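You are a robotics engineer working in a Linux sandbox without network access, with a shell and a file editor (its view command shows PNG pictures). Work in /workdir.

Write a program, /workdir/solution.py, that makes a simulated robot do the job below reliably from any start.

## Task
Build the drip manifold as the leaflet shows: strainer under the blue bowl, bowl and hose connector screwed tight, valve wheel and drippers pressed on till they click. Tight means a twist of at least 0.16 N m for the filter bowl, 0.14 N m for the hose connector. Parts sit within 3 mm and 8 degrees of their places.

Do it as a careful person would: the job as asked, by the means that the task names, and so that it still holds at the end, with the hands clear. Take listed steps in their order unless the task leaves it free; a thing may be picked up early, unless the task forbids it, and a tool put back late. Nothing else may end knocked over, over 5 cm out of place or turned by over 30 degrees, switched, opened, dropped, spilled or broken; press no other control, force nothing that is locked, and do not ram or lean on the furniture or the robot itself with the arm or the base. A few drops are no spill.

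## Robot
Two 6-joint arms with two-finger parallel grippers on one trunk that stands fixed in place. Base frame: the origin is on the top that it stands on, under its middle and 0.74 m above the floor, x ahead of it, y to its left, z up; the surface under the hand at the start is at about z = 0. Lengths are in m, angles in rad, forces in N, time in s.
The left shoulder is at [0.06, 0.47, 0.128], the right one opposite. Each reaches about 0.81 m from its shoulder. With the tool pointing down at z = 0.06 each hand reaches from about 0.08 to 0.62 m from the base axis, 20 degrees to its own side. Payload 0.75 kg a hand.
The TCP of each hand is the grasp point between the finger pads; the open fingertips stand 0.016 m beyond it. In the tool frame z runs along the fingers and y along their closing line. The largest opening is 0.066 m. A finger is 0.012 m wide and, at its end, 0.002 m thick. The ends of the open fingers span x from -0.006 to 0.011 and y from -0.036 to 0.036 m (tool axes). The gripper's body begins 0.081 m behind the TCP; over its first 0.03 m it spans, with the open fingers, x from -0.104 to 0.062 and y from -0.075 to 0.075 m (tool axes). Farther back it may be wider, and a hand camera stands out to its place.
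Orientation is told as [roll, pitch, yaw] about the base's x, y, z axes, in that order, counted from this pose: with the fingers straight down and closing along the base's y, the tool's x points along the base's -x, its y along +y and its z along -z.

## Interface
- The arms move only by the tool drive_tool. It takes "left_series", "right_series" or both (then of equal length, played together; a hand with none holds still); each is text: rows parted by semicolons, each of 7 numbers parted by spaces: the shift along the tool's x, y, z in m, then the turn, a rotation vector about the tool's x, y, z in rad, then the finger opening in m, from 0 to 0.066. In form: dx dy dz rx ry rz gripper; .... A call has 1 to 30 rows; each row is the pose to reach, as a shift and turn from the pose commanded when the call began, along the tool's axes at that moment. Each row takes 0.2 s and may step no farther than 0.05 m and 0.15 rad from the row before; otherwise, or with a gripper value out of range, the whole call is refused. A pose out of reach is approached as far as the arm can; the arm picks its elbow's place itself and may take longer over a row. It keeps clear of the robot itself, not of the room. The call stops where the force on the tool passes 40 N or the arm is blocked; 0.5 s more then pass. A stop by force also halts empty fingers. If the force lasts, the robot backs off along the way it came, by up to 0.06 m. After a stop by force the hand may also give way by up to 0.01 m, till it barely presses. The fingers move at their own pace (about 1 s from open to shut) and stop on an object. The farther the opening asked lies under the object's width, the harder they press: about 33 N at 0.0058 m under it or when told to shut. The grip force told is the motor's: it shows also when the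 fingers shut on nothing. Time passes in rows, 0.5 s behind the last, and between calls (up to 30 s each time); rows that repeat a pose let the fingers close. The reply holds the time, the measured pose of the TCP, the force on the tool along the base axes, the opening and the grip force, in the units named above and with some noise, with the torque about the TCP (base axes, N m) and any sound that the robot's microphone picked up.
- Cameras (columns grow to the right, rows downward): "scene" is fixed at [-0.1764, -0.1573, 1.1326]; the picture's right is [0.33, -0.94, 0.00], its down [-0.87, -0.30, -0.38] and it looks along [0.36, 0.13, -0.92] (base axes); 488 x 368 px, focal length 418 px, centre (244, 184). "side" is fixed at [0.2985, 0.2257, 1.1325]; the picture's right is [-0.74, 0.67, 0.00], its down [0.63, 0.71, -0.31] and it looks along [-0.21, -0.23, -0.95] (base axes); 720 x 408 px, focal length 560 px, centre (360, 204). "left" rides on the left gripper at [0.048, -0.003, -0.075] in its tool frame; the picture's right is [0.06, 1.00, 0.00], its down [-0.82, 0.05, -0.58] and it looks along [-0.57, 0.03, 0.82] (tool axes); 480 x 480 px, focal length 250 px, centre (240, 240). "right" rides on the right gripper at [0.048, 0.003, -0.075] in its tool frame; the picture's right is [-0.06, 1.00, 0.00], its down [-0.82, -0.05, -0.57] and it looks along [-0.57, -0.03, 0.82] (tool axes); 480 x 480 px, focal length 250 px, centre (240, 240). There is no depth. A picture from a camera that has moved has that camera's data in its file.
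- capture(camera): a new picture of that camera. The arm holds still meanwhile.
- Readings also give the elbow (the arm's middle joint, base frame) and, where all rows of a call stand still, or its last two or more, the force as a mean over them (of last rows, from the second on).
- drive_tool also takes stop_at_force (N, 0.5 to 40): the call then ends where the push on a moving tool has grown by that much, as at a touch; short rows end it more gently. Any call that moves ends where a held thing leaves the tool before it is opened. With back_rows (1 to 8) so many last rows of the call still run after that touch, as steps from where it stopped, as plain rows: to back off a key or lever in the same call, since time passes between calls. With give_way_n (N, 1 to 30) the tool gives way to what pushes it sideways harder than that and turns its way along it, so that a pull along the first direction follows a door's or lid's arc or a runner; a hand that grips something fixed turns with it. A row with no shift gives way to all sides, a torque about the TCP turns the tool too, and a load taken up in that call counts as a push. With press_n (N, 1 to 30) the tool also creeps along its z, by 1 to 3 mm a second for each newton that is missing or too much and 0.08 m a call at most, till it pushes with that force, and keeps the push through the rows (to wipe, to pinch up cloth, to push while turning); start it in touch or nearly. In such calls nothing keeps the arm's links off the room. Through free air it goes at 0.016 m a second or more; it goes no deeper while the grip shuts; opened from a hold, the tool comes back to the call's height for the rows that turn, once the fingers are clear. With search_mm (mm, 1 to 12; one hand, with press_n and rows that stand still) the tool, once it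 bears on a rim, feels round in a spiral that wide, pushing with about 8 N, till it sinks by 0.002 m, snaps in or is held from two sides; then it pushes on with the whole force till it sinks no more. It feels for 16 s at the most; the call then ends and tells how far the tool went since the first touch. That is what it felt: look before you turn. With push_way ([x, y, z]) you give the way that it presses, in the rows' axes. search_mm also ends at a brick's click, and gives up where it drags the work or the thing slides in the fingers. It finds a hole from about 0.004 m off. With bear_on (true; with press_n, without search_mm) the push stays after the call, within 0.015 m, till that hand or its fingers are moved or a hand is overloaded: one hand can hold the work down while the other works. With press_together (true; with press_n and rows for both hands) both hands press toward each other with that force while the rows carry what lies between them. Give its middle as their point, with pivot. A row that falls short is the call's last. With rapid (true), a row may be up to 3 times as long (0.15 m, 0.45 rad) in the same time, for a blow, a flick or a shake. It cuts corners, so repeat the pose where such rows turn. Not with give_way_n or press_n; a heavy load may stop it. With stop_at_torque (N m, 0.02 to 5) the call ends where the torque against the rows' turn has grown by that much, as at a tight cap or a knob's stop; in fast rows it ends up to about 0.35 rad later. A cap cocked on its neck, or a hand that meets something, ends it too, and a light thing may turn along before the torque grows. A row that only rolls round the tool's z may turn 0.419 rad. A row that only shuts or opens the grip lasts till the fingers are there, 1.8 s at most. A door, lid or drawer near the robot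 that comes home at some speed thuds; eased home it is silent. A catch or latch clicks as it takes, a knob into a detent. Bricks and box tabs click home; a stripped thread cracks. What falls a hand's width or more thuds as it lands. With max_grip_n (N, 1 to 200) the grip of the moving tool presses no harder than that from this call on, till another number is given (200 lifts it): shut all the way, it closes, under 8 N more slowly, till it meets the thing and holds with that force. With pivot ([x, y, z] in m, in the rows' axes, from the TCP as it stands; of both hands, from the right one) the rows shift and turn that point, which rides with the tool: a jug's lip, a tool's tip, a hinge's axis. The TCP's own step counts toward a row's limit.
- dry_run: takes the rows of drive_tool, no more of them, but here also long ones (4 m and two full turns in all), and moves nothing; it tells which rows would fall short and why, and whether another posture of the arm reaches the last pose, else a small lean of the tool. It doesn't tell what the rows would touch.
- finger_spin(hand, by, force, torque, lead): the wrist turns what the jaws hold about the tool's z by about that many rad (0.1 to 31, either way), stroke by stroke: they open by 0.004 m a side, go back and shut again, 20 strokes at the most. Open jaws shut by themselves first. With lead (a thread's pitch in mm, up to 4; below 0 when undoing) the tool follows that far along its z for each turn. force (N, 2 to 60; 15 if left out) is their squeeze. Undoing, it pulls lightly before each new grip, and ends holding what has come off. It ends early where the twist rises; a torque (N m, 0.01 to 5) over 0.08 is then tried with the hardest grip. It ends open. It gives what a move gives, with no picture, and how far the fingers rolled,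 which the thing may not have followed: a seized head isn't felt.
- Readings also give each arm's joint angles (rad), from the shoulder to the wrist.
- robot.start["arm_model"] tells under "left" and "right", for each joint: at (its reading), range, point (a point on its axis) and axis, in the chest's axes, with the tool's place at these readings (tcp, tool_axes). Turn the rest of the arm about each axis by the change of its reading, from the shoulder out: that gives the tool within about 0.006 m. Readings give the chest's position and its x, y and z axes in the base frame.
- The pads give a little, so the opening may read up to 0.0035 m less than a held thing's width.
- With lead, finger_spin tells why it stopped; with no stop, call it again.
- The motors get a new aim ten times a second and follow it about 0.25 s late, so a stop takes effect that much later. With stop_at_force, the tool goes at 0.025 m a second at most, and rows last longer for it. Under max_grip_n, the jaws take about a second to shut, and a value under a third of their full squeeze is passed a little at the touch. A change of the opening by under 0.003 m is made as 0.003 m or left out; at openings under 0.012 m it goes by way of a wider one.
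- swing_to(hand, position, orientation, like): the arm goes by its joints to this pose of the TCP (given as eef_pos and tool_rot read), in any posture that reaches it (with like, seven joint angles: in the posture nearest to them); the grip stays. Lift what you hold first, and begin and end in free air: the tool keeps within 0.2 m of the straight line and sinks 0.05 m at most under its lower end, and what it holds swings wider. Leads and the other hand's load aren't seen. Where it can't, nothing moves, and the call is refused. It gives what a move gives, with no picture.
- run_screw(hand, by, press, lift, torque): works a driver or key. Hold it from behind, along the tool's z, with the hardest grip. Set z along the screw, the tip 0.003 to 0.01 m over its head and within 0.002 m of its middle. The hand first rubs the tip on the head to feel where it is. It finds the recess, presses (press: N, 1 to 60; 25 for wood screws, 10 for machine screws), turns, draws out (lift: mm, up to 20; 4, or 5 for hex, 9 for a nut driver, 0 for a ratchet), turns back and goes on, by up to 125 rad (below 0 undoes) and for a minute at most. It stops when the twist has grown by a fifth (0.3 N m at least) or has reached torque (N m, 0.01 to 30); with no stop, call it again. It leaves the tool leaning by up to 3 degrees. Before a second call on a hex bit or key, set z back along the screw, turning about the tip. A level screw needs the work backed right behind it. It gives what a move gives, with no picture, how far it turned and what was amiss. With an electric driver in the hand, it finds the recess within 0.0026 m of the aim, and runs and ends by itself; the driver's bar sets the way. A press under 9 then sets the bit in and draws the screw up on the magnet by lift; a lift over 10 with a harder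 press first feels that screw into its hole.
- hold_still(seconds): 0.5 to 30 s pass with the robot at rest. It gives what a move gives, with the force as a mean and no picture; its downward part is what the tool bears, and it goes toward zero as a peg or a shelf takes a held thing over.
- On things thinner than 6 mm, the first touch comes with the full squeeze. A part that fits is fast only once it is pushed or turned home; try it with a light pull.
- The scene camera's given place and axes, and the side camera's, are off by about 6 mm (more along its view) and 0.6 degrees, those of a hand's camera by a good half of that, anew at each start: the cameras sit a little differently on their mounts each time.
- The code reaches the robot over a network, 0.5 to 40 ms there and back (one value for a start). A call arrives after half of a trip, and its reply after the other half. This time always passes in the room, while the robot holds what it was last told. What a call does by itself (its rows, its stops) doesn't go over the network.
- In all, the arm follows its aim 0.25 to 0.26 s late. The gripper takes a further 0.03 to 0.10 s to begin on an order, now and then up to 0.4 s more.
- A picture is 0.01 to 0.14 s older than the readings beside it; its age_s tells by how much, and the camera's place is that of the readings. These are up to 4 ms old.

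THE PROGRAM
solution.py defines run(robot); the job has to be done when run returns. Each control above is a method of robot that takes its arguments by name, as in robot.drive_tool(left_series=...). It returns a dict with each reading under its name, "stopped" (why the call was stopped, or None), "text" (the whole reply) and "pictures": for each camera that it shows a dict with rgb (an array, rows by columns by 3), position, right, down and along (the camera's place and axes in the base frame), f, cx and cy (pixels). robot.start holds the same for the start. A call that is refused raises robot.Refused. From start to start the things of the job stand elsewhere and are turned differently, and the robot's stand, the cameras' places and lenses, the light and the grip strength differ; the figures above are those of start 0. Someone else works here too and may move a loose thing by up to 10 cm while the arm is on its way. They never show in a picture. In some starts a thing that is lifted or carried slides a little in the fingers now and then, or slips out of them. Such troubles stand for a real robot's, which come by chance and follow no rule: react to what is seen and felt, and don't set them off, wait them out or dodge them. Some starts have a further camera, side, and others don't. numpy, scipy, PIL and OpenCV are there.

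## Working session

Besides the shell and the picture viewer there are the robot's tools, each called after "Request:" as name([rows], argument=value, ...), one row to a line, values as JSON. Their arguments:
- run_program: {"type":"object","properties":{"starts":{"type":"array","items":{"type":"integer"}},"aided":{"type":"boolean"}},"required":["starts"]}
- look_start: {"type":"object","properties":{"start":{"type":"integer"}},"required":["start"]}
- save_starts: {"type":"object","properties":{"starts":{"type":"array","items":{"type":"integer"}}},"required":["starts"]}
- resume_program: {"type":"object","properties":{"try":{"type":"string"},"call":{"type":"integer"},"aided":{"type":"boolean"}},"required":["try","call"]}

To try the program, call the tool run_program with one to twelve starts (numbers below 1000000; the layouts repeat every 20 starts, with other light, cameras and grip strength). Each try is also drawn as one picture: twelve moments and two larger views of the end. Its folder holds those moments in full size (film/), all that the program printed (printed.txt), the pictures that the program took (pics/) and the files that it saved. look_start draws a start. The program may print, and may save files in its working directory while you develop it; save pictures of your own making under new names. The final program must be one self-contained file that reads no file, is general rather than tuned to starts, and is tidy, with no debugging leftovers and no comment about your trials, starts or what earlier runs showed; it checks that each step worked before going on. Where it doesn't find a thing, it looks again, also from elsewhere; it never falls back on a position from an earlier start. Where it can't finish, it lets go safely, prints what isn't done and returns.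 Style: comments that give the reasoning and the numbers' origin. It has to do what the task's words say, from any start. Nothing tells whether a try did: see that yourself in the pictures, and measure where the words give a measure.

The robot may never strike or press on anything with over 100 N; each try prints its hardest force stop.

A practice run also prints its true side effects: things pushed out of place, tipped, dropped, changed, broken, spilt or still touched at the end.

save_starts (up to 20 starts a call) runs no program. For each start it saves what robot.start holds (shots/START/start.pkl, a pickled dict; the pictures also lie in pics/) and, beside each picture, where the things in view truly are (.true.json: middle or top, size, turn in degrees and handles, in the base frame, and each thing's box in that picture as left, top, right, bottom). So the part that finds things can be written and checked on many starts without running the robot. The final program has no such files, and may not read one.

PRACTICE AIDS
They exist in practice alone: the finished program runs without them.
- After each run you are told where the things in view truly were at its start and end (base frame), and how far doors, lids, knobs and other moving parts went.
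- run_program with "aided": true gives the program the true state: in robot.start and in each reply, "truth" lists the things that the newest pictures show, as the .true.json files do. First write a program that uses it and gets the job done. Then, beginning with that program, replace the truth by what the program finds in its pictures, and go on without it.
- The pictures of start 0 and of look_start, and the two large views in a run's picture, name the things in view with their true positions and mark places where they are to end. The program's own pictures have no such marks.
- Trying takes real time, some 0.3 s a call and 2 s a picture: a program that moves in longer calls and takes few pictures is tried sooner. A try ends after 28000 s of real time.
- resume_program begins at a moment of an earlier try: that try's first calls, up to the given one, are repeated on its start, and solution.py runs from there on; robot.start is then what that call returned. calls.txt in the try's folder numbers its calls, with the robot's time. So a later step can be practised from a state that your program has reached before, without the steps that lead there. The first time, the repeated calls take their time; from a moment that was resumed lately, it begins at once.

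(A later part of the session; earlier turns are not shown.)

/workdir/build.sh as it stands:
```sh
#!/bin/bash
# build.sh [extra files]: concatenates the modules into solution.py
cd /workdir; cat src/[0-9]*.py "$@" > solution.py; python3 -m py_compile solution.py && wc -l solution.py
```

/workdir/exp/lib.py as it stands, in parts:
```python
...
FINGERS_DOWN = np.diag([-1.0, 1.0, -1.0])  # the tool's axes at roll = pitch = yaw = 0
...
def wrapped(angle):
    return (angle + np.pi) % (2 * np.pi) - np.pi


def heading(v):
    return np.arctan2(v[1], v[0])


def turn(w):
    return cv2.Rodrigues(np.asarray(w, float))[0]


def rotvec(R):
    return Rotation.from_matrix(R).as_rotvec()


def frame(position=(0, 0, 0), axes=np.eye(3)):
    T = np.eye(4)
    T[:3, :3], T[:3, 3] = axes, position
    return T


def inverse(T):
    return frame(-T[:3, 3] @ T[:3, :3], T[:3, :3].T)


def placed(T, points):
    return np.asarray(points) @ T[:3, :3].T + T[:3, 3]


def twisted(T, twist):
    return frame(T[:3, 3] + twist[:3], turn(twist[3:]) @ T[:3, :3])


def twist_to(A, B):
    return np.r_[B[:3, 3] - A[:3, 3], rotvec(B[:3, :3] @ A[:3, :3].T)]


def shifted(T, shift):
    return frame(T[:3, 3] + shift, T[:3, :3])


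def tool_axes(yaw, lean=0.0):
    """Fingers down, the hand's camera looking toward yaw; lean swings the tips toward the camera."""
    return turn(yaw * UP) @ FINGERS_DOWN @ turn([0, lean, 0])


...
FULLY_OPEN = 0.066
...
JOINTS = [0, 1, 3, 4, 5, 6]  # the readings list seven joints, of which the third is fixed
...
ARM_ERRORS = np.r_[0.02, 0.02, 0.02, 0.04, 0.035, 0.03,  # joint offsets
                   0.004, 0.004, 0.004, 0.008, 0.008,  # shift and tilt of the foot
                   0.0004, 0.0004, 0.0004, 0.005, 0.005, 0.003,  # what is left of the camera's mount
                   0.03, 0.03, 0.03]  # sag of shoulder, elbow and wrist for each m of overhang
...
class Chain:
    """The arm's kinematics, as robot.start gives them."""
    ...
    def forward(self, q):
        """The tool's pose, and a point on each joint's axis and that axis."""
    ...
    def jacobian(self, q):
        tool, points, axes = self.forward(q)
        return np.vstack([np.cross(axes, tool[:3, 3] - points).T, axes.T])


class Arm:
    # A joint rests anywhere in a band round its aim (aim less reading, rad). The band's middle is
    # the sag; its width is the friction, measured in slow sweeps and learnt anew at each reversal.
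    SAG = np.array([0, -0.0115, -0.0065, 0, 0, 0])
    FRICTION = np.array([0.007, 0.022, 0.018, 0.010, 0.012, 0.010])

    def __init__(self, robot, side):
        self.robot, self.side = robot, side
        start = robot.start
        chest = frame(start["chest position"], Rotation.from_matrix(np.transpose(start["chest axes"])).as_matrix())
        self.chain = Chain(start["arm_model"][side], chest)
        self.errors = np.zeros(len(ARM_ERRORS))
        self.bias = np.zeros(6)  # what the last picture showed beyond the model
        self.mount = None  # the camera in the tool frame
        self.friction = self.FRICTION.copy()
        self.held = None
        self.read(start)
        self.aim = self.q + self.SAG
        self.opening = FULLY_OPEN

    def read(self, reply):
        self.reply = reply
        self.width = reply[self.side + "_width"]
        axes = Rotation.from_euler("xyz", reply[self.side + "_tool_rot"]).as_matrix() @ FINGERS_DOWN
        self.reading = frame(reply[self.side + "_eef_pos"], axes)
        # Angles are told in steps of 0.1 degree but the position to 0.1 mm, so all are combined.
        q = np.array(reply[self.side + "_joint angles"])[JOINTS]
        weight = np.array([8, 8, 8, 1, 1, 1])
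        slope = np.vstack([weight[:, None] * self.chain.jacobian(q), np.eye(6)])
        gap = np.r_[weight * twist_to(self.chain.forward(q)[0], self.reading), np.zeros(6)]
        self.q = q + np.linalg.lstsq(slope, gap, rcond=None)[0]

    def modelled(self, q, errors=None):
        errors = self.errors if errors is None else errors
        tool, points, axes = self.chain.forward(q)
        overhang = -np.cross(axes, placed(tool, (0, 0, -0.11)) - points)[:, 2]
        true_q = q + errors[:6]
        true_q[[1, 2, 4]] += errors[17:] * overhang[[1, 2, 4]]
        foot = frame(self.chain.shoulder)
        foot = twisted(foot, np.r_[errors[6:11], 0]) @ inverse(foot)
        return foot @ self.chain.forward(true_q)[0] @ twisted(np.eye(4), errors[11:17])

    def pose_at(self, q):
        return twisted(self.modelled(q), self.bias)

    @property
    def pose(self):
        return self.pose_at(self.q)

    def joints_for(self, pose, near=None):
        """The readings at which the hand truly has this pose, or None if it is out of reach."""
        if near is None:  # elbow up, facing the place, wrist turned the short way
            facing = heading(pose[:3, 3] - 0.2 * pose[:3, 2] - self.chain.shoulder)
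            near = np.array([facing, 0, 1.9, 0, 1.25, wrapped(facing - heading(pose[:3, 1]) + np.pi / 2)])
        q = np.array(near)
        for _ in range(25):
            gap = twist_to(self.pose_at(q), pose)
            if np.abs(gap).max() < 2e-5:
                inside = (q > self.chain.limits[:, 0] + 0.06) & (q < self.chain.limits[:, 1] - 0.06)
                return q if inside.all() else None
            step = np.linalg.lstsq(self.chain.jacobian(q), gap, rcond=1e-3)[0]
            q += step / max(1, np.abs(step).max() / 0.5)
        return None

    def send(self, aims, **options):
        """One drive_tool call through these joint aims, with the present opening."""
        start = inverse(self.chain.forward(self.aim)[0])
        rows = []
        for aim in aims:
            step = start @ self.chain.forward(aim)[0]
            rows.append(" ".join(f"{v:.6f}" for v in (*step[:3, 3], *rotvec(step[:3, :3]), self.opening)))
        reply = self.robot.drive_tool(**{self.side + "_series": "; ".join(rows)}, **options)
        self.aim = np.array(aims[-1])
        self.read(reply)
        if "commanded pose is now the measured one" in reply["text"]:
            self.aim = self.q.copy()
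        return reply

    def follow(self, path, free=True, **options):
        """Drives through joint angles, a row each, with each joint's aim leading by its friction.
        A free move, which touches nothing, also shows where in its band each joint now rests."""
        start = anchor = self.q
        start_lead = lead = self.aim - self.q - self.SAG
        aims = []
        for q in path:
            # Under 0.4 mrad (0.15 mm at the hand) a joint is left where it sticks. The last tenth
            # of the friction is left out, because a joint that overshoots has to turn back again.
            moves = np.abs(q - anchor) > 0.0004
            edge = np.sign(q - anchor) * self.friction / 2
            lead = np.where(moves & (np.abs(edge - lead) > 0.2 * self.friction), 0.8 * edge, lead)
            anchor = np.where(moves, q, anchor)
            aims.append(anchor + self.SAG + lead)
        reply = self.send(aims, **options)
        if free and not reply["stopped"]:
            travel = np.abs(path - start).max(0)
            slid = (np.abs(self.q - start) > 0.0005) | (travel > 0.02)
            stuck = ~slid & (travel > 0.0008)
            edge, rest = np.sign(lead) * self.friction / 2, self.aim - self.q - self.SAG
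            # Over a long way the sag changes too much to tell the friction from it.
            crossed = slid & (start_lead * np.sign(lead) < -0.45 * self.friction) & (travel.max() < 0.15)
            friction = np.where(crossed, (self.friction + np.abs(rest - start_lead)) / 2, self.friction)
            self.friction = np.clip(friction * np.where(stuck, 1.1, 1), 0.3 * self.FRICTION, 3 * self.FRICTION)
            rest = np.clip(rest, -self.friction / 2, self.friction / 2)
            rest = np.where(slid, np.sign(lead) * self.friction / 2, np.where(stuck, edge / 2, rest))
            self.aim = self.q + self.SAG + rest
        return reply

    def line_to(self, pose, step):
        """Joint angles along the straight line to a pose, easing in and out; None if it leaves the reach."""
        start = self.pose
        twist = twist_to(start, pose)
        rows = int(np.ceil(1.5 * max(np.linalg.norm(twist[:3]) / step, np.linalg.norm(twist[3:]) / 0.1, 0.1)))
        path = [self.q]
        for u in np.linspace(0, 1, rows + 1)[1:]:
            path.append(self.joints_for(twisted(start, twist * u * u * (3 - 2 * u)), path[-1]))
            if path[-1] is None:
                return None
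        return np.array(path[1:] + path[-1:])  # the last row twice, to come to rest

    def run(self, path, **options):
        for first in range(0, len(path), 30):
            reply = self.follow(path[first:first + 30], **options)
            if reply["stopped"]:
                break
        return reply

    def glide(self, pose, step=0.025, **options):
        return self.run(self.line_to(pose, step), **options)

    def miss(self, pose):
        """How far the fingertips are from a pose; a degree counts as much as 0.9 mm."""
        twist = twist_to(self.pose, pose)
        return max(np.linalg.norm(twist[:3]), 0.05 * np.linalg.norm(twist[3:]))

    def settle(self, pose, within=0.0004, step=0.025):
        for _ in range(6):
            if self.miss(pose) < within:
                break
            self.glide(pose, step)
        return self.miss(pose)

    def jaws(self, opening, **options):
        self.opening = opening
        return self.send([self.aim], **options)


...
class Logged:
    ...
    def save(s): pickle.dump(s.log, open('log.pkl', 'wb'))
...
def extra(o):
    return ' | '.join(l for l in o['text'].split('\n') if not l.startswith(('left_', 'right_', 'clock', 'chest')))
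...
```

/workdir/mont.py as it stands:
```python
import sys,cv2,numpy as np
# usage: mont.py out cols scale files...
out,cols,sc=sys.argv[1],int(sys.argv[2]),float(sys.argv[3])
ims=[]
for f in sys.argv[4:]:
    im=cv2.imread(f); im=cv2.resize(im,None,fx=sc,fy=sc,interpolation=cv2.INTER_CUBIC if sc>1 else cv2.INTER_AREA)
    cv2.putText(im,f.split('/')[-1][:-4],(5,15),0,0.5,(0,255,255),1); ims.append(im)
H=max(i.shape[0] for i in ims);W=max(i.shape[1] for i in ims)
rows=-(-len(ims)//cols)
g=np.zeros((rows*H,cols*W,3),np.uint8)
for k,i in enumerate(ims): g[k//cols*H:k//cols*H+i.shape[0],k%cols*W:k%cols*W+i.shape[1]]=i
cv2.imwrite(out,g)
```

```bash
cd /workdir && cat > exp/kp.py <<'E'
import sys; sys.path.insert(0,'/workdir/exp')
from lib import *
np.set_printoptions(suppress=True,linewidth=220,formatter={'float':lambda x:f'{x:7.2f}'})
L=pickle.load(open(f'/workdir/runs/{sys.argv[1]}/log.pkl','rb')); side=sys.argv[2]
class R: pass
r=R(); r.start=L[0][2]; a=Arm(r,side); cmd=a.chain.forward(a.aim)[0]; aim=a.aim.copy()
def ik(T,q):
    for _ in range(10): q=q+np.linalg.solve(a.chain.jacobian(q),twist_to(a.chain.forward(q)[0],T))
    return q
E=[];T_=[]
for i,(n,k,o) in enumerate(L):
    if n=='finger_spin': break
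    if n=='drive_tool' and side+'_series' in k:
        rows=np.array([[float(v) for v in x.split()] for x in k[side+'_series'].split(';')])
        for row in rows: T=cmd@frame(row[:3],turn(row[3:6])); aim=ik(T,aim)
        cmd=T; a.read(o)
        W=np.r_[o[side+'_wrist_force'],o[side+'_moment']]
        tau=a.chain.jacobian(a.q).T@W
        E.append((aim-a.q)*1000);T_.append(tau)
        print(i,E[-1],tau,W)
E=np.array(E);T_=np.array(T_)
for j in range(6):
    p=np.polyfit(E[:,j],T_[:,j],1); print(j,'kp',-p[0]*1000,'zero',-p[1]/p[0],'corr',np.corrcoef(E[:,j],T_[:,j])[0,1])
E
python exp/kp.py 006_start0 left
```

```text
1 [   4.30   -7.01  -10.51   -6.02   -7.57   -1.88] [  -0.28    0.75    2.19   -0.09    1.13    0.04] [  -1.00    5.10   -3.00    0.08    0.08    0.04]
3 [   3.20   -6.79  -15.50   -2.19    2.55   -1.71] [   0.13    0.90    2.31    0.01    1.36    0.03] [  -1.90    6.80   -2.50   -0.05   -0.04    0.03]
5 [   0.47  -34.06    5.34   -6.87   -5.01    0.58] [  -0.01   -0.33   -2.08    0.10   -1.11    0.04] [   1.30   -5.90    0.60    0.08    0.07    0.04]
6 [   2.13  -30.77    3.48    0.51   -1.08   -0.28] [  -0.12    0.12   -1.02   -0.08   -0.81    0.01] [   1.10   -3.40   -1.00   -0.09   -0.07    0.01]
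7 [  -0.44   -8.57  -11.79   -5.70   -7.01    1.67] [  -0.09    0.49    1.80   -0.15    1.04   -0.02] [  -0.70    4.50   -0.60    0.14   -0.03   -0.02]
9 [   5.60   -4.79    4.36  -13.62   -4.60   15.58] [  -0.11   -0.89   -1.00   -0.02   -0.10    0.03] [   0.50   -1.10    2.80    0.15    0.02    0.03]
10 [   2.82   -2.85    3.53   -4.75    2.85    3.69] [  -0.21   -0.90   -0.97   -0.09   -0.30   -0.00] [   0.80   -0.70    2.10   -0.12   -0.02    0.00]
12 [  -4.67   -5.99    5.50   -0.37   -5.29   -7.04] [  -0.08   -1.00   -1.14   -0.06   -0.20   -0.01] [   0.60   -1.40    2.80    0.11    0.00   -0.01]
13 [  -1.31  -29.65    3.85   -1.66   -4.96    0.89] [  -0.03    0.41   -1.28   -0.03   -0.87   -0.02] [   1.30   -4.90   -2.30    0.14    0.02   -0.02]
14 [   3.64  -32.26   -8.86   -9.23   -2.21   13.05] [  -0.56    1.01    0.31   -0.19   -0.17    0.03] [   1.80   -0.90   -3.10    0.07    0.06    0.03]
15 [  -1.43  -34.62    2.40   -1.84   -0.01    6.06] [  -0.04   -0.23   -2.10   -0.08   -1.13   -0.03] [   1.60   -6.00   -0.80    0.12   -0.04   -0.03]
16 [  -0.30   -9.15  -10.66  -10.68    1.58    4.08] [   0.13    0.28    1.51    0.11    0.71    0.06] [  -1.50    4.00    0.00   -0.13   -0.03    0.06]
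17 [   4.06   -6.81  -10.88  -10.70    2.06    7.52] [   0.06   -0.18    0.81    0.03    0.62   -0.01] [  -0.80    2.80    1.50    0.04    0.04   -0.01]
19 [   2.94   -7.28  -10.48   -8.34    1.74    5.20] [   0.35   -0.54    0.76    0.21    0.83    0.01] [  -1.80    3.10    3.00    0.14    0.09    0.01]
21 [   2.89  -32.71  -12.85   -4.07    1.64   -1.22] [  -0.10    1.39    1.31   -0.02    0.09    0.02] [   0.00    1.00   -4.20   -0.12   -0.01    0.02]
23 [   0.85  -31.25  -17.43    1.72    6.16    2.66] [  -0.22    1.12    1.10   -0.14   -0.01   -0.01] [   0.50    0.80   -3.70   -0.15   -0.03   -0.01]
24 [  -2.04   -2.35  -23.21   -1.87    8.45   -6.43] [   0.18    0.90    2.26    0.05    1.42    0.03] [  -2.20    7.40   -1.90   -0.12   -0.03    0.03]
26 [   4.75  -12.57   10.12   -6.18  -11.19   -2.22] [  -0.28   -0.43   -0.82   -0.05   -0.44    0.02] [   1.10   -2.40    0.90    0.07    0.06    0.02]
27 [   4.79  -44.55    2.51   -0.89   -2.60    9.07] [  -0.14   -0.93   -2.60   -0.06   -1.67   -0.02] [   2.40   -8.70    1.60    0.14    0.01   -0.02]
28 [   4.46  -46.24  -17.68   -0.61    4.38    8.45] [  -0.25    1.85    1.34   -0.19    0.15   -0.06] [   0.30    1.40   -3.80   -0.10   -0.07   -0.06]
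29 [   4.41  -45.76   -0.75   -1.15   -0.97    0.60] [  -0.52   -0.63   -2.69   -0.21   -1.92    0.02] [   3.30   -9.60    1.00    0.11   -0.03    0.02]
30 [   0.40  -45.72   -7.06   -2.58   -3.93    1.07] [   0.04    1.19    1.16   -0.02    0.33    0.01] [  -0.60    2.10   -2.50   -0.11   -0.05    0.01]
31 [   6.41  -18.99    0.85   -9.92   -2.92    9.82] [   0.07   -0.80   -1.22    0.05   -0.59   -0.03] [   0.70   -3.30    1.60    0.08    0.04   -0.03]
33 [   3.94  -13.59    1.12   -3.57   -1.06    9.09] [  -0.08   -0.78   -1.31   -0.02   -0.65   -0.03] [   1.10   -3.70    1.60    0.12    0.04   -0.03]
34 [  -1.13  -10.04   -2.28   -1.71    0.02    0.02] [   0.32   -1.01   -1.11    0.08   -0.37   -0.03] [   0.00   -2.50    2.10    0.13   -0.02   -0.03]
35 [  -1.28  -39.87  -13.50   -5.26    1.15   -0.48] [   0.15    0.51   -0.16    0.12   -0.32    0.01] [   0.20   -2.20   -0.90    0.10    0.08    0.01]
36 [  -1.75  -49.08  -11.07   -2.05   -0.03   -0.72] [   0.26    1.63    1.02    0.03   -0.01   -0.00] [  -0.60    0.30   -3.40   -0.09   -0.08    0.00]
37 [  -0.68  -48.39   -0.27   -2.91   -6.48   -0.02] [  -0.04    0.06   -1.63   -0.05   -1.31    0.00] [   1.80   -7.20   -0.10    0.18   -0.01    0.00]
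38 [   3.36   -6.69   -1.48   -6.97    0.23    9.24] [   0.36   -0.95   -1.08    0.16   -0.40   -0.03] [  -0.10   -2.40    1.90    0.06    0.04   -0.03]
40 [  -0.84   -1.79   -1.76   -8.83    1.71    7.19] [   0.42   -1.78   -0.84    0.15    0.18    0.00] [  -1.00    0.60    3.60    0.03   -0.02    0.00]
41 [  -0.18  -31.09   -1.14   -7.41   -0.18   -3.12] [   0.02   -2.49   -3.33    0.10   -1.47    0.01] [   1.90   -8.10    4.80    0.19    0.10    0.00]
42 [   3.67    2.77    2.98   -7.90   -6.90    2.42] [  -0.33   -4.18   -2.56   -0.03    0.06   -0.02] [   0.90   -0.70    8.70    0.24    0.14   -0.03]
43 [   3.76    2.83    1.96   -7.68   -9.99    9.69] [  -0.27   -3.86   -1.12   -0.18    0.86    0.02] [  -0.70    5.00    7.70   -0.09   -0.14    0.02]
44 [   3.82    4.08    6.31   -3.47  -15.71    3.24] [  -0.27   -4.20   -1.54   -0.09    0.89   -0.01] [  -0.30    3.60    8.90    0.19    0.04   -0.01]
0 kp 37.7812153481161 zero 0.606954604109751 corr -0.4318613034058008
1 kp 46.52280300475418 zero -28.890538068093736 corr -0.5354014469601885
2 kp 154.57455810345806 zero -6.5800062255760485 corr -0.8213183578290935
3 kp 10.670288376640148 zero -6.658578266351539 corr -0.368996195230259
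4 kp -7.146691989151584 zero 15.323172178981403 corr 0.041607601962211915
5 kp 1.0416845948436846 zero 5.0973771886864965 corr -0.21669617318545173
```

```bash
cd /workdir && for s in $(seq 0 19); do cp shots/$s/pics/000_scene.png tmp/s$s.png; done; python mont.py view/a.png 4 0.9 $(for s in $(seq 0 19); do echo tmp/s$s.png; done); ls shots/*/pics/000_side.png | wc -l
```

```text
20
```

View /workdir/view/a.png

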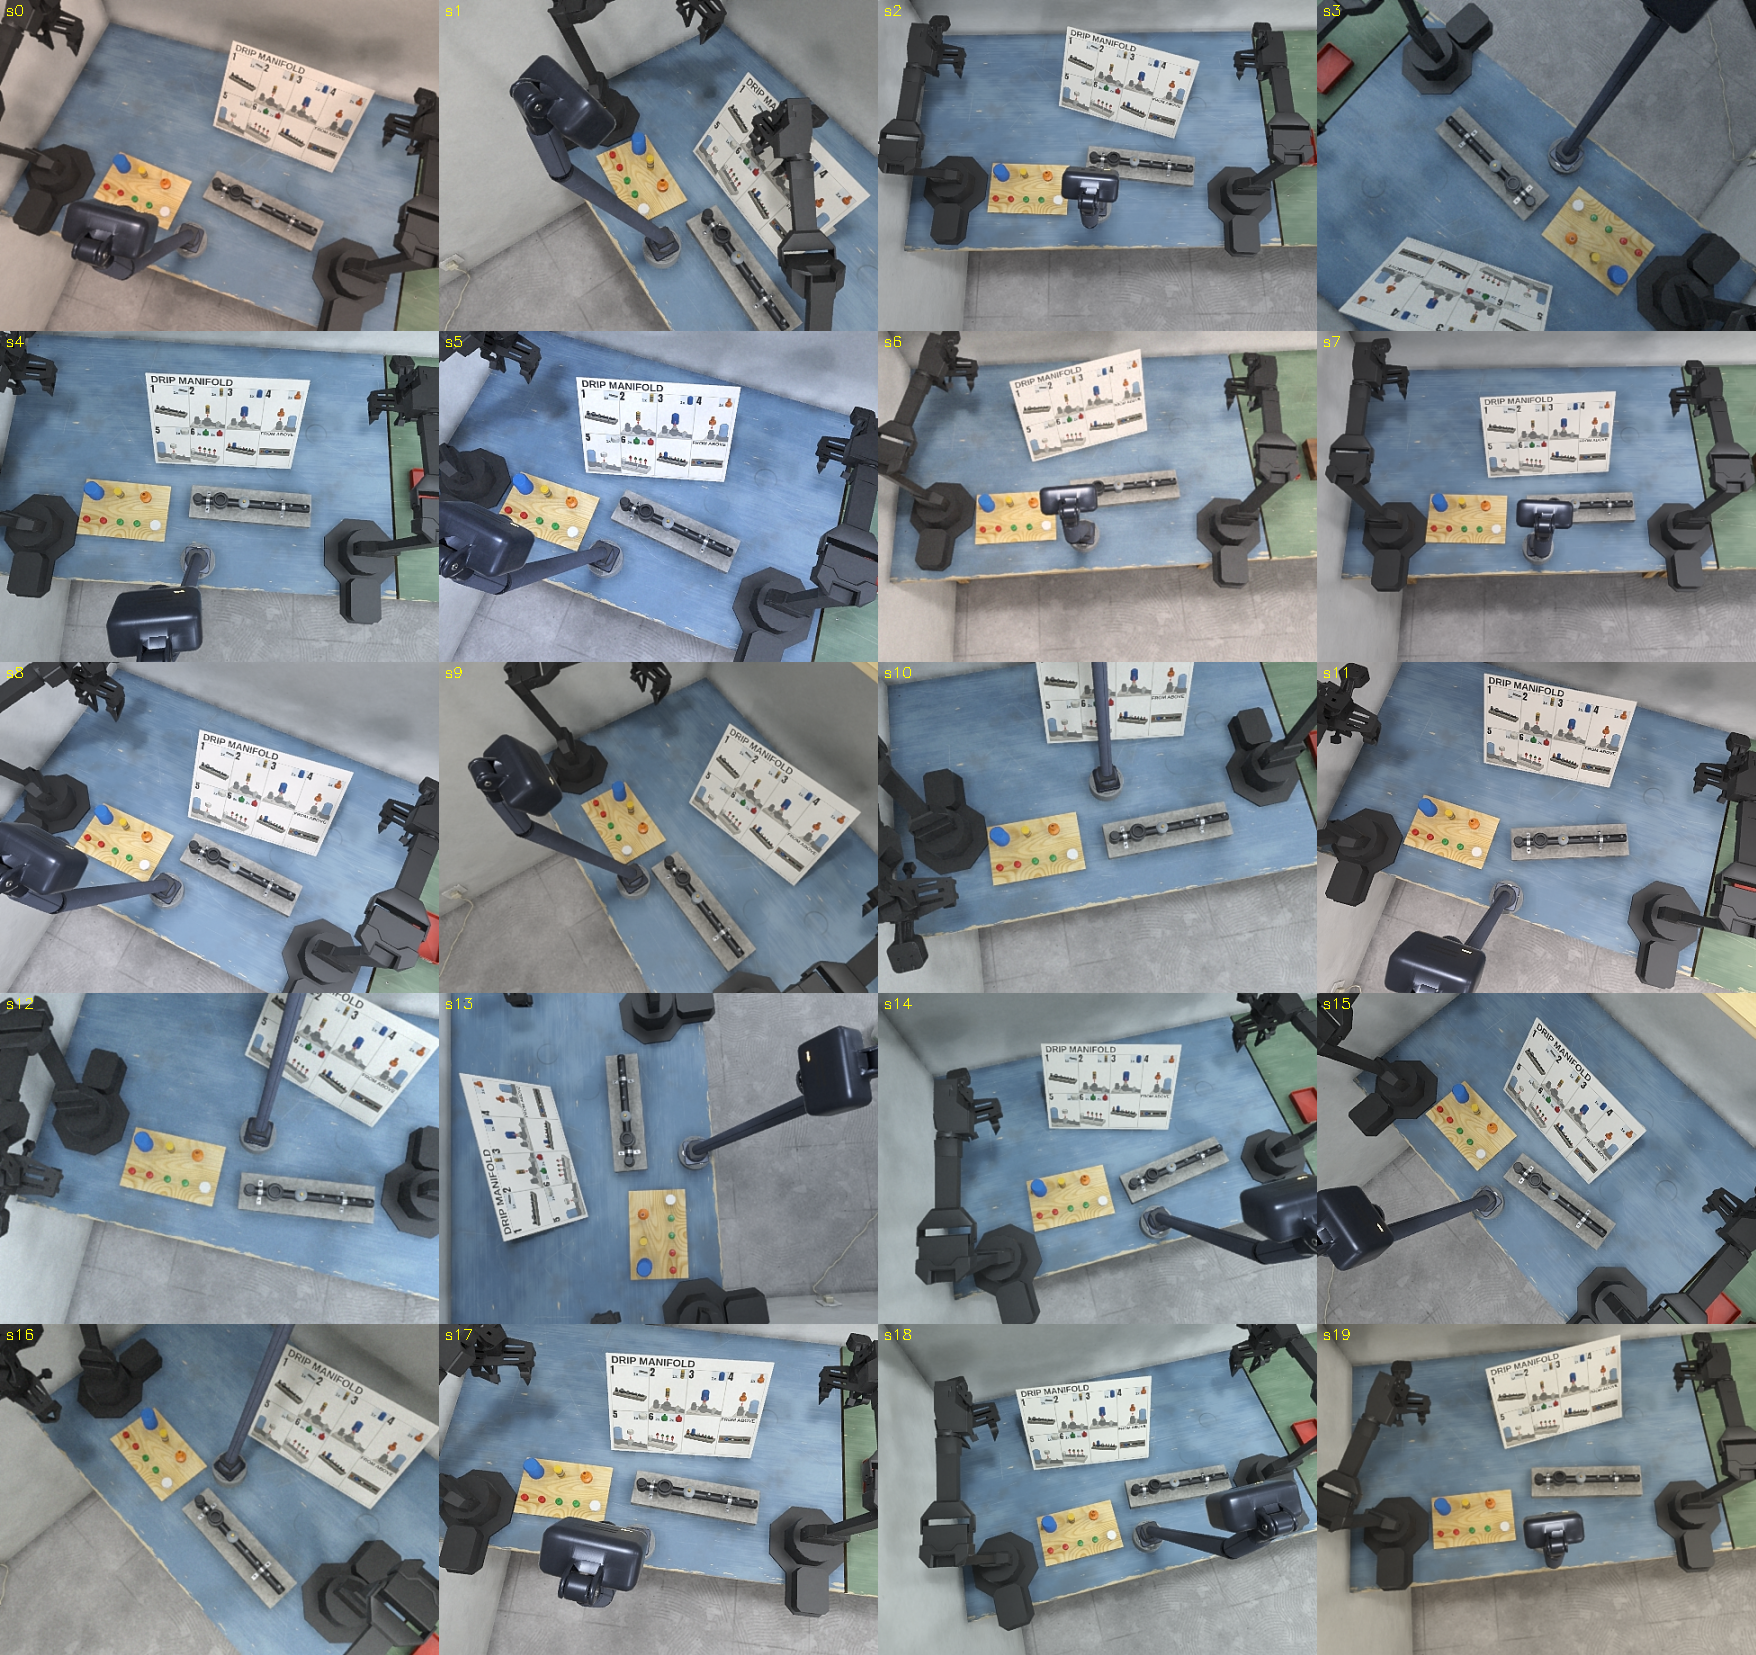

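```bash
cd /workdir && rm -f exp/V*.pkl && python - <<'E'
s=open('src/30_arm.py').read()
i=s.index('class Arm:')
head=s[:i]
new='''class Arm:
    def __init__(self, robot, side):
        self.robot, self.side = robot, side
        start = robot.start
        chest = frame(start["chest position"], Rotation.from_matrix(np.transpose(start["chest axes"])).as_matrix())
        self.chain = Chain(start["arm_model"][side], chest)
        self.errors = np.zeros(len(ARM_ERRORS))
        self.bias = np.zeros(6)  # what the last picture showed beyond the model
        self.mount = None  # the camera in the tool frame
        self.held = None
        self.opening = FULLY_OPEN
        self.read(start)
        # The arm is commanded in joint aims: aim = wanted reading + offset + friction * falling.
        # A joint at rest sits in the middle of its friction, with the upper arm sagging a little.
        self.falling = np.full(6, 0.5)
        self.aim = self.q + (0, -0.0115, -0.0065, 0, 0, 0)
        self.offset = self.aim - self.q - self.lead(self.q, self.falling)

    def read(self, reply):
        self.reply = reply
        self.width = reply[self.side + "_width"]
        self.force = np.array(reply.get(self.side + "_mean force", reply[self.side + "_wrist_force"]))
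        self.moment = np.array(reply[self.side + "_moment"])
        axes = Rotation.from_euler("xyz", reply[self.side + "_tool_rot"]).as_matrix() @ FINGERS_DOWN
        self.reading = frame(reply[self.side + "_eef_pos"], axes)
        # Angles are told in steps of 0.1 degree but the position to 0.1 mm, so all are combined.
        q = np.array(reply[self.side + "_joint angles"])[JOINTS]
        weight = np.array([8, 8, 8, 1, 1, 1])
        slope = np.vstack([weight[:, None] * self.chain.jacobian(q), np.eye(6)])
        gap = np.r_[weight * twist_to(self.chain.forward(q)[0], self.reading), np.zeros(6)]
        self.q = q + np.linalg.lstsq(slope, gap, rcond=None)[0]

    def modelled(self, q, errors=None):
        errors = self.errors if errors is None else errors
        tool, points, axes = self.chain.forward(q)
        overhang = -np.cross(axes, placed(tool, (0, 0, -0.11)) - points)[:, 2]
        true_q = q + errors[:6]
        true_q[[1, 2, 4]] += errors[17:] * overhang[[1, 2, 4]]
        foot = frame(self.chain.shoulder)
        foot = twisted(foot, np.r_[errors[6:11], 0]) @ inverse(foot)
        return foot @ self.chain.forward(true_q)[0] @ twisted(np.eye(4), errors[11:17])

    def pose_at(self, q):
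        return twisted(self.modelled(q), self.bias)

    @property
    def pose(self):
        return self.pose_at(self.q)

    def reach(self, position):
        return np.linalg.norm((position - self.chain.shoulder)[:2])

    def joints_for(self, pose, near=None):
        """The readings at which the hand truly has this pose, or None if it is out of reach."""
        if near is None:  # elbow up, facing the place, wrist turned the short way
            facing = heading(pose[:3, 3] - 0.2 * pose[:3, 2] - self.chain.shoulder)
            near = np.array([-facing, 0, 1.9, 0, 1.25, wrapped(heading(pose[:3, 1]) - np.pi / 2 - facing)])
        q = np.array(near)
        for _ in range(25):
            gap = twist_to(self.pose_at(q), pose)
            if np.abs(gap).max() < 2e-5:
                inside = (q > self.chain.limits[:, 0] + 0.06) & (q < self.chain.limits[:, 1] - 0.06)
                return q if inside.all() else None
            step = np.linalg.lstsq(self.chain.jacobian(q), gap, rcond=1e-3)[0]
            q += step / max(1, np.abs(step).max() / 0.5)
        return None

    def lead(self, q, falling):
        """How much lower a joint's aim has to lie for it to slide toward smaller angles. These are
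        the least widths of friction seen in slow sweeps; the shoulder's grows with its load."""
        reach = self.reach(placed(self.chain.forward(q)[0], (0, 0, -0.1)))
        return -falling * np.array([0.002, 0.004 + 0.06 * reach, 0.009, 0, 0.005, 0.003])

    def send(self, aims, **options):
        """One drive_tool call through these joint aims, with the present opening."""
        start = inverse(self.chain.forward(self.aim)[0])
        rows = []
        for aim in aims:
            step = start @ self.chain.forward(aim)[0]
            rows.append(" ".join(f"{v:.6f}" for v in (*step[:3, 3], *rotvec(step[:3, :3]), self.opening)))
        reply = self.robot.drive_tool(**{self.side + "_series": "; ".join(rows)}, **options)
        self.aim = np.array(aims[-1])
        self.read(reply)
        if "commanded pose is now the measured one" in reply["text"]:
            self.aim = self.q.copy()
        return reply

    def follow(self, path, free=True, **options):
        """Drives through joint angles, a row each. What a free move, which touches nothing, leaves
        undone goes into the offset, so that a joint that sticks is pushed harder the next time."""
        last, aims = self.q, []
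        for q in path:
            moves = np.abs(q - last) > 0.001
            self.falling = np.where(moves, q < last, self.falling)
            last = np.where(moves, q, last)
            aims.append(q + self.offset + self.lead(q, self.falling))
        for first in range(0, len(aims), 30):
            reply = self.send(aims[first:first + 30], **options)
            if reply["stopped"]:
                return reply
        if free:
            self.offset = self.aim - self.q - self.lead(self.q, self.falling)
        return reply

    def line_to(self, pose, step):
        """Joint angles along the straight line to a pose, easing in and out; None if it leaves the reach."""
        start = self.pose
        twist = twist_to(start, pose)
        rows = int(np.ceil(1.5 * max(np.linalg.norm(twist[:3]) / step, np.linalg.norm(twist[3:]) / 0.1, 0.1)))
        path = [self.q]
        for u in np.linspace(0, 1, rows + 1)[1:]:
            path.append(self.joints_for(twisted(start, twist * u * u * (3 - 2 * u)), path[-1]))
            if path[-1] is None:
                return None
        return np.array(path[1:] + path[-1:])  # the last row twice, to come to rest

    def glide(self, pose, step=0.025, **options):
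        return self.follow(self.line_to(pose, step), **options)

    def lowered(self, q, point, height):
        """The joint angles after the shoulder alone has brought a point of the hand to a height."""
        q = q.copy()
        for _ in range(2):
            place = placed(self.pose_at(q), point)
            q[1] += (place[2] - height) / self.reach(place)
        return q

    def hover(self, pose, point, above, within=0.0005):
        """Brings the hand to where a turn of the shoulder alone lowers its point onto the pose.

        A joint breaks away by 3 to 7 mrad at the least, so the long links are left as soon as they are
        near and the last millimetre is made up by the wrist. Returns the sideways miss."""
        goal = placed(pose, point)
        wanted = self.lowered(self.joints_for(pose, self.q), point, goal[2] + above)
        for attempt in range(12):
            landed = self.lowered(self.q, point, goal[2])
            miss = (goal - placed(self.pose_at(landed), point))[:2]
            step = wanted - self.q
            off = np.abs(step) > (0.004, max(0.4 * above, 0.0015) / self.reach(goal), 0.006, 0.015, 0.015, 0.02)
            if off.any() and attempt < 5:
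                step[np.abs(step) < 0.002] = 0
                step[1] *= off[1] or step[1] > 0
            elif np.linalg.norm(miss) > within and attempt < 11:
                tool, points, axes = self.chain.forward(landed)
                swing = np.cross(axes[3:5], placed(tool, point) - points[3:5])[:, :2].T
                step = np.r_[0, 0, 0, np.clip(np.linalg.solve(swing, miss), -0.02, 0.02), 0]
            else:
                return np.linalg.norm(miss)
            self.follow([self.q + step] * 2)

    def jaws(self, opening, **options):
        self.opening = opening
        return self.send([self.aim], **options)
'''
open('src/30_arm.py','w').write(head+new)
E
cat src/[0-9]*.py exp/dbg.py > exp/lib.py; cat > exp/t2.py <<'E'
import sys; sys.path.insert(0,'/workdir/exp')
from lib import *
st=pickle.load(open('/workdir/shots/0/start.pkl','rb'))
class R: pass
r=R(); r.start=st
for side,sg in (('left',1),('right',-1)):
    a=Arm(r,side)
    for P,yaw in (((0.17,0.25*sg,0.1),-1.3*sg),((0.17,0.05*sg,0.1),-0.5*sg),((0.07,0.33*sg,0.05),-2.5*sg)):
        T=frame(P,tool_axes(yaw)); facing=heading(T[:3,3]-a.chain.shoulder)
        print(side,facing,yaw,a.joints_for(T), wrapped(heading(T[:3, 1]) - np.pi / 2 - facing))
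E
python exp/t2.py
```

```text
left -1.1069668334745246 -1.3 [ 1.11 -0.27  2.3  -0.    1.11 -0.19] -0.19303316652547542
left -1.3145865757865234 -0.5 [1.31 0.32 1.58 0.   1.25 0.81] 0.8145865757865236
left -1.499438064488569 -2.5 [ 1.5  -0.57  2.71 -0.    1.   -1.  ] -1.0005619355114312
right 1.1073304698822382 1.3 [ 1.11 -0.27  2.3  -0.    1.11 -0.19] 0.1926695301177621
right 1.3147032866675166 0.5 [1.31 0.32 1.58 0.   1.25 0.81] -0.8147032866675166
right 1.4995395873823942 2.5 None 1.0004604126176062
```

```bash
cd /workdir && python - <<'E'
s=open('src/30_arm.py').read()
s=s.replace("""            near = np.array([-facing, 0, 1.9, 0, 1.25, wrapped(heading(pose[:3, 1]) - np.pi / 2 - facing)])
""","""            roll = wrapped(heading(pose[:3, 1]) - np.pi / 2 - facing)
            near = np.array([facing * self.chain.axes[0, 2], 0, 1.9, 0, 1.25, -roll * self.chain.axes[0, 2]])
""")
open('src/30_arm.py','w').write(s)
E
cat src/[0-9]*.py exp/dbg.py > exp/lib.py; python exp/t2.py
cat > exp/e6.py <<'E'
def run(robot):
    r=Logged(robot)
    try: body(r)
    finally: r.save()
def body(r):
    a=Arm(r,'right'); rng=np.random.default_rng(0); point=np.array([0,0,0.022])
    a.glide(shifted(a.pose,(0,0,0.05)))
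    a.glide(frame((0.2,-0.3,0.2),tool_axes(1.3)),0.035)
    for P in ((0.17,-0.30,0.13),(0.17,-0.2,0.13),(0.17,-0.1,0.13),(0.18,0.0,0.13),(0.17,-0.25,0.13),(0.17,-0.15,0.13),(0.18,-0.05,0.13)):
      for k in range(2):
        T=frame(P+rng.normal(0,0.003,3),tool_axes(1.5+rng.normal(0,0.2)))
        a.glide(shifted(T,(0,0,0.06)),0.035); a.glide(shifted(T,(0,0,0.02))); n=len(r.log)
        m0=twist_to(shifted(T,(0,0,0.02)),a.pose)[:3]*1000
        m=a.hover(T,point,0.004); h=placed(a.pose,point)[2]-placed(T,point)[2]; n=len(r.log)-n
        a.follow([a.lowered(a.q,point,placed(T,point)[2])]*2)
        print(f'{P[1]:.2f} first',m0,f'calls {n} miss {m*1000:.2f} h {h*1000:.1f} landed',(placed(a.pose,point)-placed(T,point))*1000,np.degrees(twist_to(T,a.pose)[3:]))
    a.jaws(0.0)
    for P in ((0.29,-0.33,0.03),(0.29,-0.1,0.03)):
        a.glide(shifted(a.pose,(0,0,0.2-a.pose[2,3])),0.035)
        a.glide(frame((*P[:2],0.15),tool_axes(1.5)),0.035); a.glide(frame(P,tool_axes(1.5))); a.glide(frame(P,tool_axes(1.5)))
        T=a.pose; q=a.q
        for d in np.arange(0.003,0.06,0.003):
            q=a.joints_for(shifted(T,(0,0,-d)),q); o=a.follow([q]*3,free=False)
            print(f'{d*1000:.0f}',twist_to(T,a.pose)*1000,'F',a.force,'M',a.moment,'e',(a.aim-a.q)*1000,o['stopped'] or '')
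            if o['stopped'] or a.force[2]>33: print(extra(o)); break
        a.glide(shifted(a.pose,(0,0,0.04)))
E
./build.sh exp/dbg.py exp/e6.py
```

```text
left -1.1069668334745246 -1.3 [ 1.11 -0.27  2.3  -0.    1.11 -0.19] -0.19303316652547542
left -1.3145865757865234 -0.5 [1.31 0.32 1.58 0.   1.25 0.81] 0.8145865757865236
left -1.499438064488569 -2.5 [ 1.5  -0.57  2.71 -0.    1.   -1.  ] -1.0005619355114312
right 1.1073304698822382 1.3 [ 1.11 -0.27  2.3  -0.    1.11 -0.19] 0.1926695301177621
right 1.3147032866675166 0.5 [1.31 0.32 1.58 0.   1.25 0.81] -0.8147032866675166
right 1.4995395873823942 2.5 [ 1.5  -0.57  2.71 -0.    1.   -1.  ] 1.0004604126176062
839 solution.py
```

Request:
run_program(starts=[0])

```text
start 0: the program ran to its end; ended at 151 s after 122 calls; force stops 1, the hardest at 43 N; side effects: none; picture: runs/008_start0/film.png
truly, at the start (base frame, m): drip manifold middle [0.16, -0.173, 0.04], turned -98.0 degrees; strainer middle [0.146, 0.213, 0.037], turned 86.0 degrees; filter bowl middle [0.151, 0.287, 0.041], turned 86.0 degrees; hose connector middle [0.14, 0.138, 0.03], turned 86.0 degrees; valve wheel middle [0.056, 0.104, 0.018], turned 86.0 degrees; red dripper middle [0.071, 0.308, 0.022], turned 86.0 degrees; green dripper middle [0.063, 0.209, 0.022], turned 86.0 degrees; green dripper middle [0.06, 0.159, 0.022], turned 86.0 degrees; red dripper middle [0.067, 0.259, 0.022], turned 86.0 degrees; manifold leaflet middle [0.469, -0.148, 0.133], turned -95.0 degrees; scrap tray middle [0.23, -0.717, 0.013], turned -89.0 degrees
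truly, at the end (base frame, m): drip manifold middle [0.16, -0.173, 0.04], turned -98.0 degrees; strainer middle [0.146, 0.213, 0.037], turned 86.0 degrees; filter bowl middle [0.151, 0.287, 0.041], turned 86.0 degrees; hose connector middle [0.14, 0.138, 0.03], turned 86.0 degrees; valve wheel middle [0.056, 0.104, 0.018], turned 86.0 degrees; red dripper middle [0.071, 0.308, 0.022], turned 86.0 degrees; green dripper middle [0.063, 0.209, 0.022], turned 86.0 degrees; green dripper middle [0.06, 0.159, 0.022], turned 86.0 degrees; red dripper middle [0.067, 0.259, 0.022], turned 86.0 degrees; manifold leaflet middle [0.469, -0.148, 0.133], turned -95.0 degrees; fittings board middle [0.103, 0.201, 0.005], turned -94.0 degrees
18 -0.3  -9.14 -1.8 ] 
9 [ 0.17  0.37 -8.64  3.38 -6.46  3.88] F [1.36 0.55 3.15] M [-0.07  0.13 -0.01] e [-2.5   1.06  3.27  0.56 -2.89  0.97] 
12 [ -0.38   0.17 -12.09   3.37  -6.13   3.99] F [0.93 0.38 2.5 ] M [-0.09  0.15 -0.03] e [-2.82  1.25  0.86  0.35 -0.96  0.89] 
15 [ -0.85  -0.32 -14.46  -0.96  -0.53   1.35] F [-3.42 -2.1   5.11] M [-0.12  0.2  -0.01] e [ -2.74   0.9   -4.77   1.44 -11.02  -2.43] 
18 [ -0.65  -0.24 -14.68  -0.85  -0.14  -0.98] F [-7.83 -3.98 16.35] M [-0.34  0.27 -0.09] e [ -2.38   8.03  -0.67   0.99 -22.52  -7.07] 
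21 [ -2.12  -0.13 -14.4   -2.74   0.87  -2.94] F [-9.94 -4.26 35.59] M [-0.05  0.11 -0.05] e [0. 0. 0. 0. 0. 0.] stopped in row 3 (right hand): the force on the tool passed its limit at 43 N (the readings are from after the stop); the commanded pose is now the measured one
right joints allow a turn about the tool's z of: [4.014, -2.094] | stops so far: 1, the hardest at 43 N | stopped in row 3 (right hand): the force on the tool passed its limit at 43 N (the readings are from after the stop); the commanded pose is now the measured one
3 [ 0.29  0.5  -1.78  4.69 -2.48 -0.18] F [0.5  1.83 2.16] M [-0.15  0.08  0.01] e [-1.82  8.85  0.13 10.6   5.27 -5.87] 
6 [ 0.29  0.59 -3.97  5.14 -2.73 -0.14] F [0.78 1.87 2.32] M [-0.18  0.06 -0.01] e [-1.91 10.29  0.82 10.56  3.66 -5.91] 
9 [ 0.66  0.85 -7.16  6.1  -4.01 -0.05] F [0.7  1.7  2.37] M [-0.13  0.07 -0.04] e [-1.77  9.68  1.11 11.24  5.47 -6.02] 
12 [  0.42   0.98 -10.88   4.76  -3.3    0.32] F [0.53 1.61 2.03] M [-0.1   0.04 -0.04] e [-2.43  7.68  1.72 11.36  5.35 -6.38] 
15 [  0.78   1.16 -13.21   5.35  -3.84   0.16] F [0.81 1.58 1.98] M [-0.17  0.08 -0.03] e [-2.02  8.34  3.2  11.55  3.99 -6.23] 
18 [  0.69   0.95 -13.82   5.79  -3.94  -0.46] F [ 0.31  0.04 10.85] M [-0.31  0.13 -0.03] e [-1.88 13.47  3.85 11.38 -1.35 -6.62] 
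21 [  0.84   0.92 -13.8    6.77  -4.33  -0.73] F [-1.31 -2.87 16.08] M [-0.39  0.14 -0.08] e [-1.46 19.27  5.82 11.16 -8.09 -6.36] 
24 [  0.85   0.83 -13.77   7.38  -5.09  -0.62] F [-3.31 -4.53 22.23] M [-0.53  0.21 -0.04] e [ -1.48  25.44   7.18  11.54 -14.7   -6.48] 
27 [  0.87   0.84 -13.77  10.31  -7.04  -0.57] F [-5.4  -7.93 27.76] M [-0.65  0.3  -0.07] e [ -1.52  32.83   6.34  11.68 -17.73  -6.55] 
30 [  0.86   0.85 -13.79  11.77  -7.61  -0.73] F [ -7.07 -10.22  33.35] M [-0.69  0.25 -0.09] e [ -1.41  39.19   7.21  11.33 -23.42  -6.41] 
right joints allow a turn about the tool's z of: [3.491, -2.443] | stops so far: 1, the hardest at 43 N
```

```bash
cd /workdir && cat runs/008_start0/printed.txt | cut -c1-200 | head -24
```

```text
-0.30 first [-0.36 -0.63  0.66] calls 2 miss 0.48 h 3.0 landed [0.23 0.27 0.57] [ 0.38 -0.02  0.35]
-0.30 first [0.79 1.09 3.34] calls 2 miss 0.42 h 2.8 landed [ 0.07 -0.12  1.56] [ 0.45 -0.25 -0.02]
-0.20 first [0.78 2.38 3.02] calls 2 miss 0.32 h 3.6 landed [-0.19  0.3  -1.39] [-0.09  0.05  0.14]
-0.20 first [0.91 1.62 3.4 ] calls 11 miss 0.77 h 5.5 landed [0.4  0.86 1.68] [ 0.48 -0.54  0.15]
-0.10 first [0.03 0.65 1.87] calls 11 miss 1.35 h 1.3 landed [1.49 0.36 1.4 ] [ 0.48 -0.72  0.6 ]
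-0.10 first [0.21 1.5  3.8 ] calls 1 miss 0.41 h 4.2 landed [ 0.46  0.44 -0.5 ] [ 0.36 -0.07 -0.24]
0.00 first [0.92 0.52 1.67] calls 4 miss 0.43 h 2.1 landed [0.37 0.76 1.22] [ 0.44 -0.7   0.29]
0.00 first [0.52 0.93 3.81] calls 1 miss 0.30 h 3.9 landed [-0.34  0.21  1.64] [ 0.58 -0.06  0.34]
-0.25 first [ 0.07 -0.55  1.51] calls 1 miss 0.27 h 4.9 landed [-0.36 -0.69 -0.6 ] [-0.15 -0.03 -0.04]
-0.25 first [0.8  1.13 2.13] calls 1 miss 0.34 h 3.4 landed [0.35 0.36 0.04] [ 0.28 -0.24  0.25]
-0.15 first [0.18 1.87 2.73] calls 6 miss 0.34 h 2.1 landed [0.14 0.71 1.65] [ 0.72 -0.23  0.37]
-0.15 first [0.28 1.91 3.3 ] calls 1 miss 0.50 h 4.0 landed [ 1.09 -0.61 -0.6 ] [ 0.27 -0.19  0.29]
-0.05 first [0.49 1.57 2.82] calls 3 miss 0.46 h 2.4 landed [ 0.45 -0.21  0.72] [ 0.18 -0.65 -0.17]
-0.05 first [0.5  1.25 4.17] calls 4 miss 0.15 h 2.2 landed [0.94 0.83 1.98] [ 0.17 -0.14 -0.09]
3 [-0.2   0.36 -3.63  0.06 -0.24  1.85] F [0.96 0.2  2.71] M [-0.12  0.11  0.02] e [-0.9  -4.67  5.85 -0.01 -6.78 -4.06] 
6 [-0.41  0.19 -6.34 -0.41  0.94  3.62] F [1.28 0.81 2.48] M [-0.08  0.13  0.  ] e [-2.61 -3.88  6.18 -0.3  -9.14 -1.8 ] 
9 [ 0.17  0.37 -8.64  3.38 -6.46  3.88] F [1.36 0.55 3.15] M [-0.07  0.13 -0.01] e [-2.5   1.06  3.27  0.56 -2.89  0.97] 
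12 [ -0.38   0.17 -12.09   3.37  -6.13   3.99] F [0.93 0.38 2.5 ] M [-0.09  0.15 -0.03] e [-2.82  1.25  0.86  0.35 -0.96  0.89] 
15 [ -0.85  -0.32 -14.46  -0.96  -0.53   1.35] F [-3.42 -2.1   5.11] M [-0.12  0.2  -0.01] e [ -2.74   0.9   -4.77   1.44 -11.02  -2.43] 
18 [ -0.65  -0.24 -14.68  -0.85  -0.14  -0.98] F [-7.83 -3.98 16.35] M [-0.34  0.27 -0.09] e [ -2.38   8.03  -0.67   0.99 -22.52  -7.07] 
21 [ -2.12  -0.13 -14.4   -2.74   0.87  -2.94] F [-9.94 -4.26 35.59] M [-0.05  0.11 -0.05] e [0. 0. 0. 0. 0. 0.] stopped in row 3 (right hand): the force on the tool passed its limit at 43 N (the read
right joints allow a turn about the tool's z of: [4.014, -2.094] | stops so far: 1, the hardest at 43 N | stopped in row 3 (right hand): the force on the tool passed its limit at 43 N (the readings ar
3 [ 0.29  0.5  -1.78  4.69 -2.48 -0.18] F [0.5  1.83 2.16] M [-0.15  0.08  0.01] e [-1.82  8.85  0.13 10.6   5.27 -5.87] 
6 [ 0.29  0.59 -3.97  5.14 -2.73 -0.14] F [0.78 1.87 2.32] M [-0.18  0.06 -0.01] e [-1.91 10.29  0.82 10.56  3.66 -5.91] 
```

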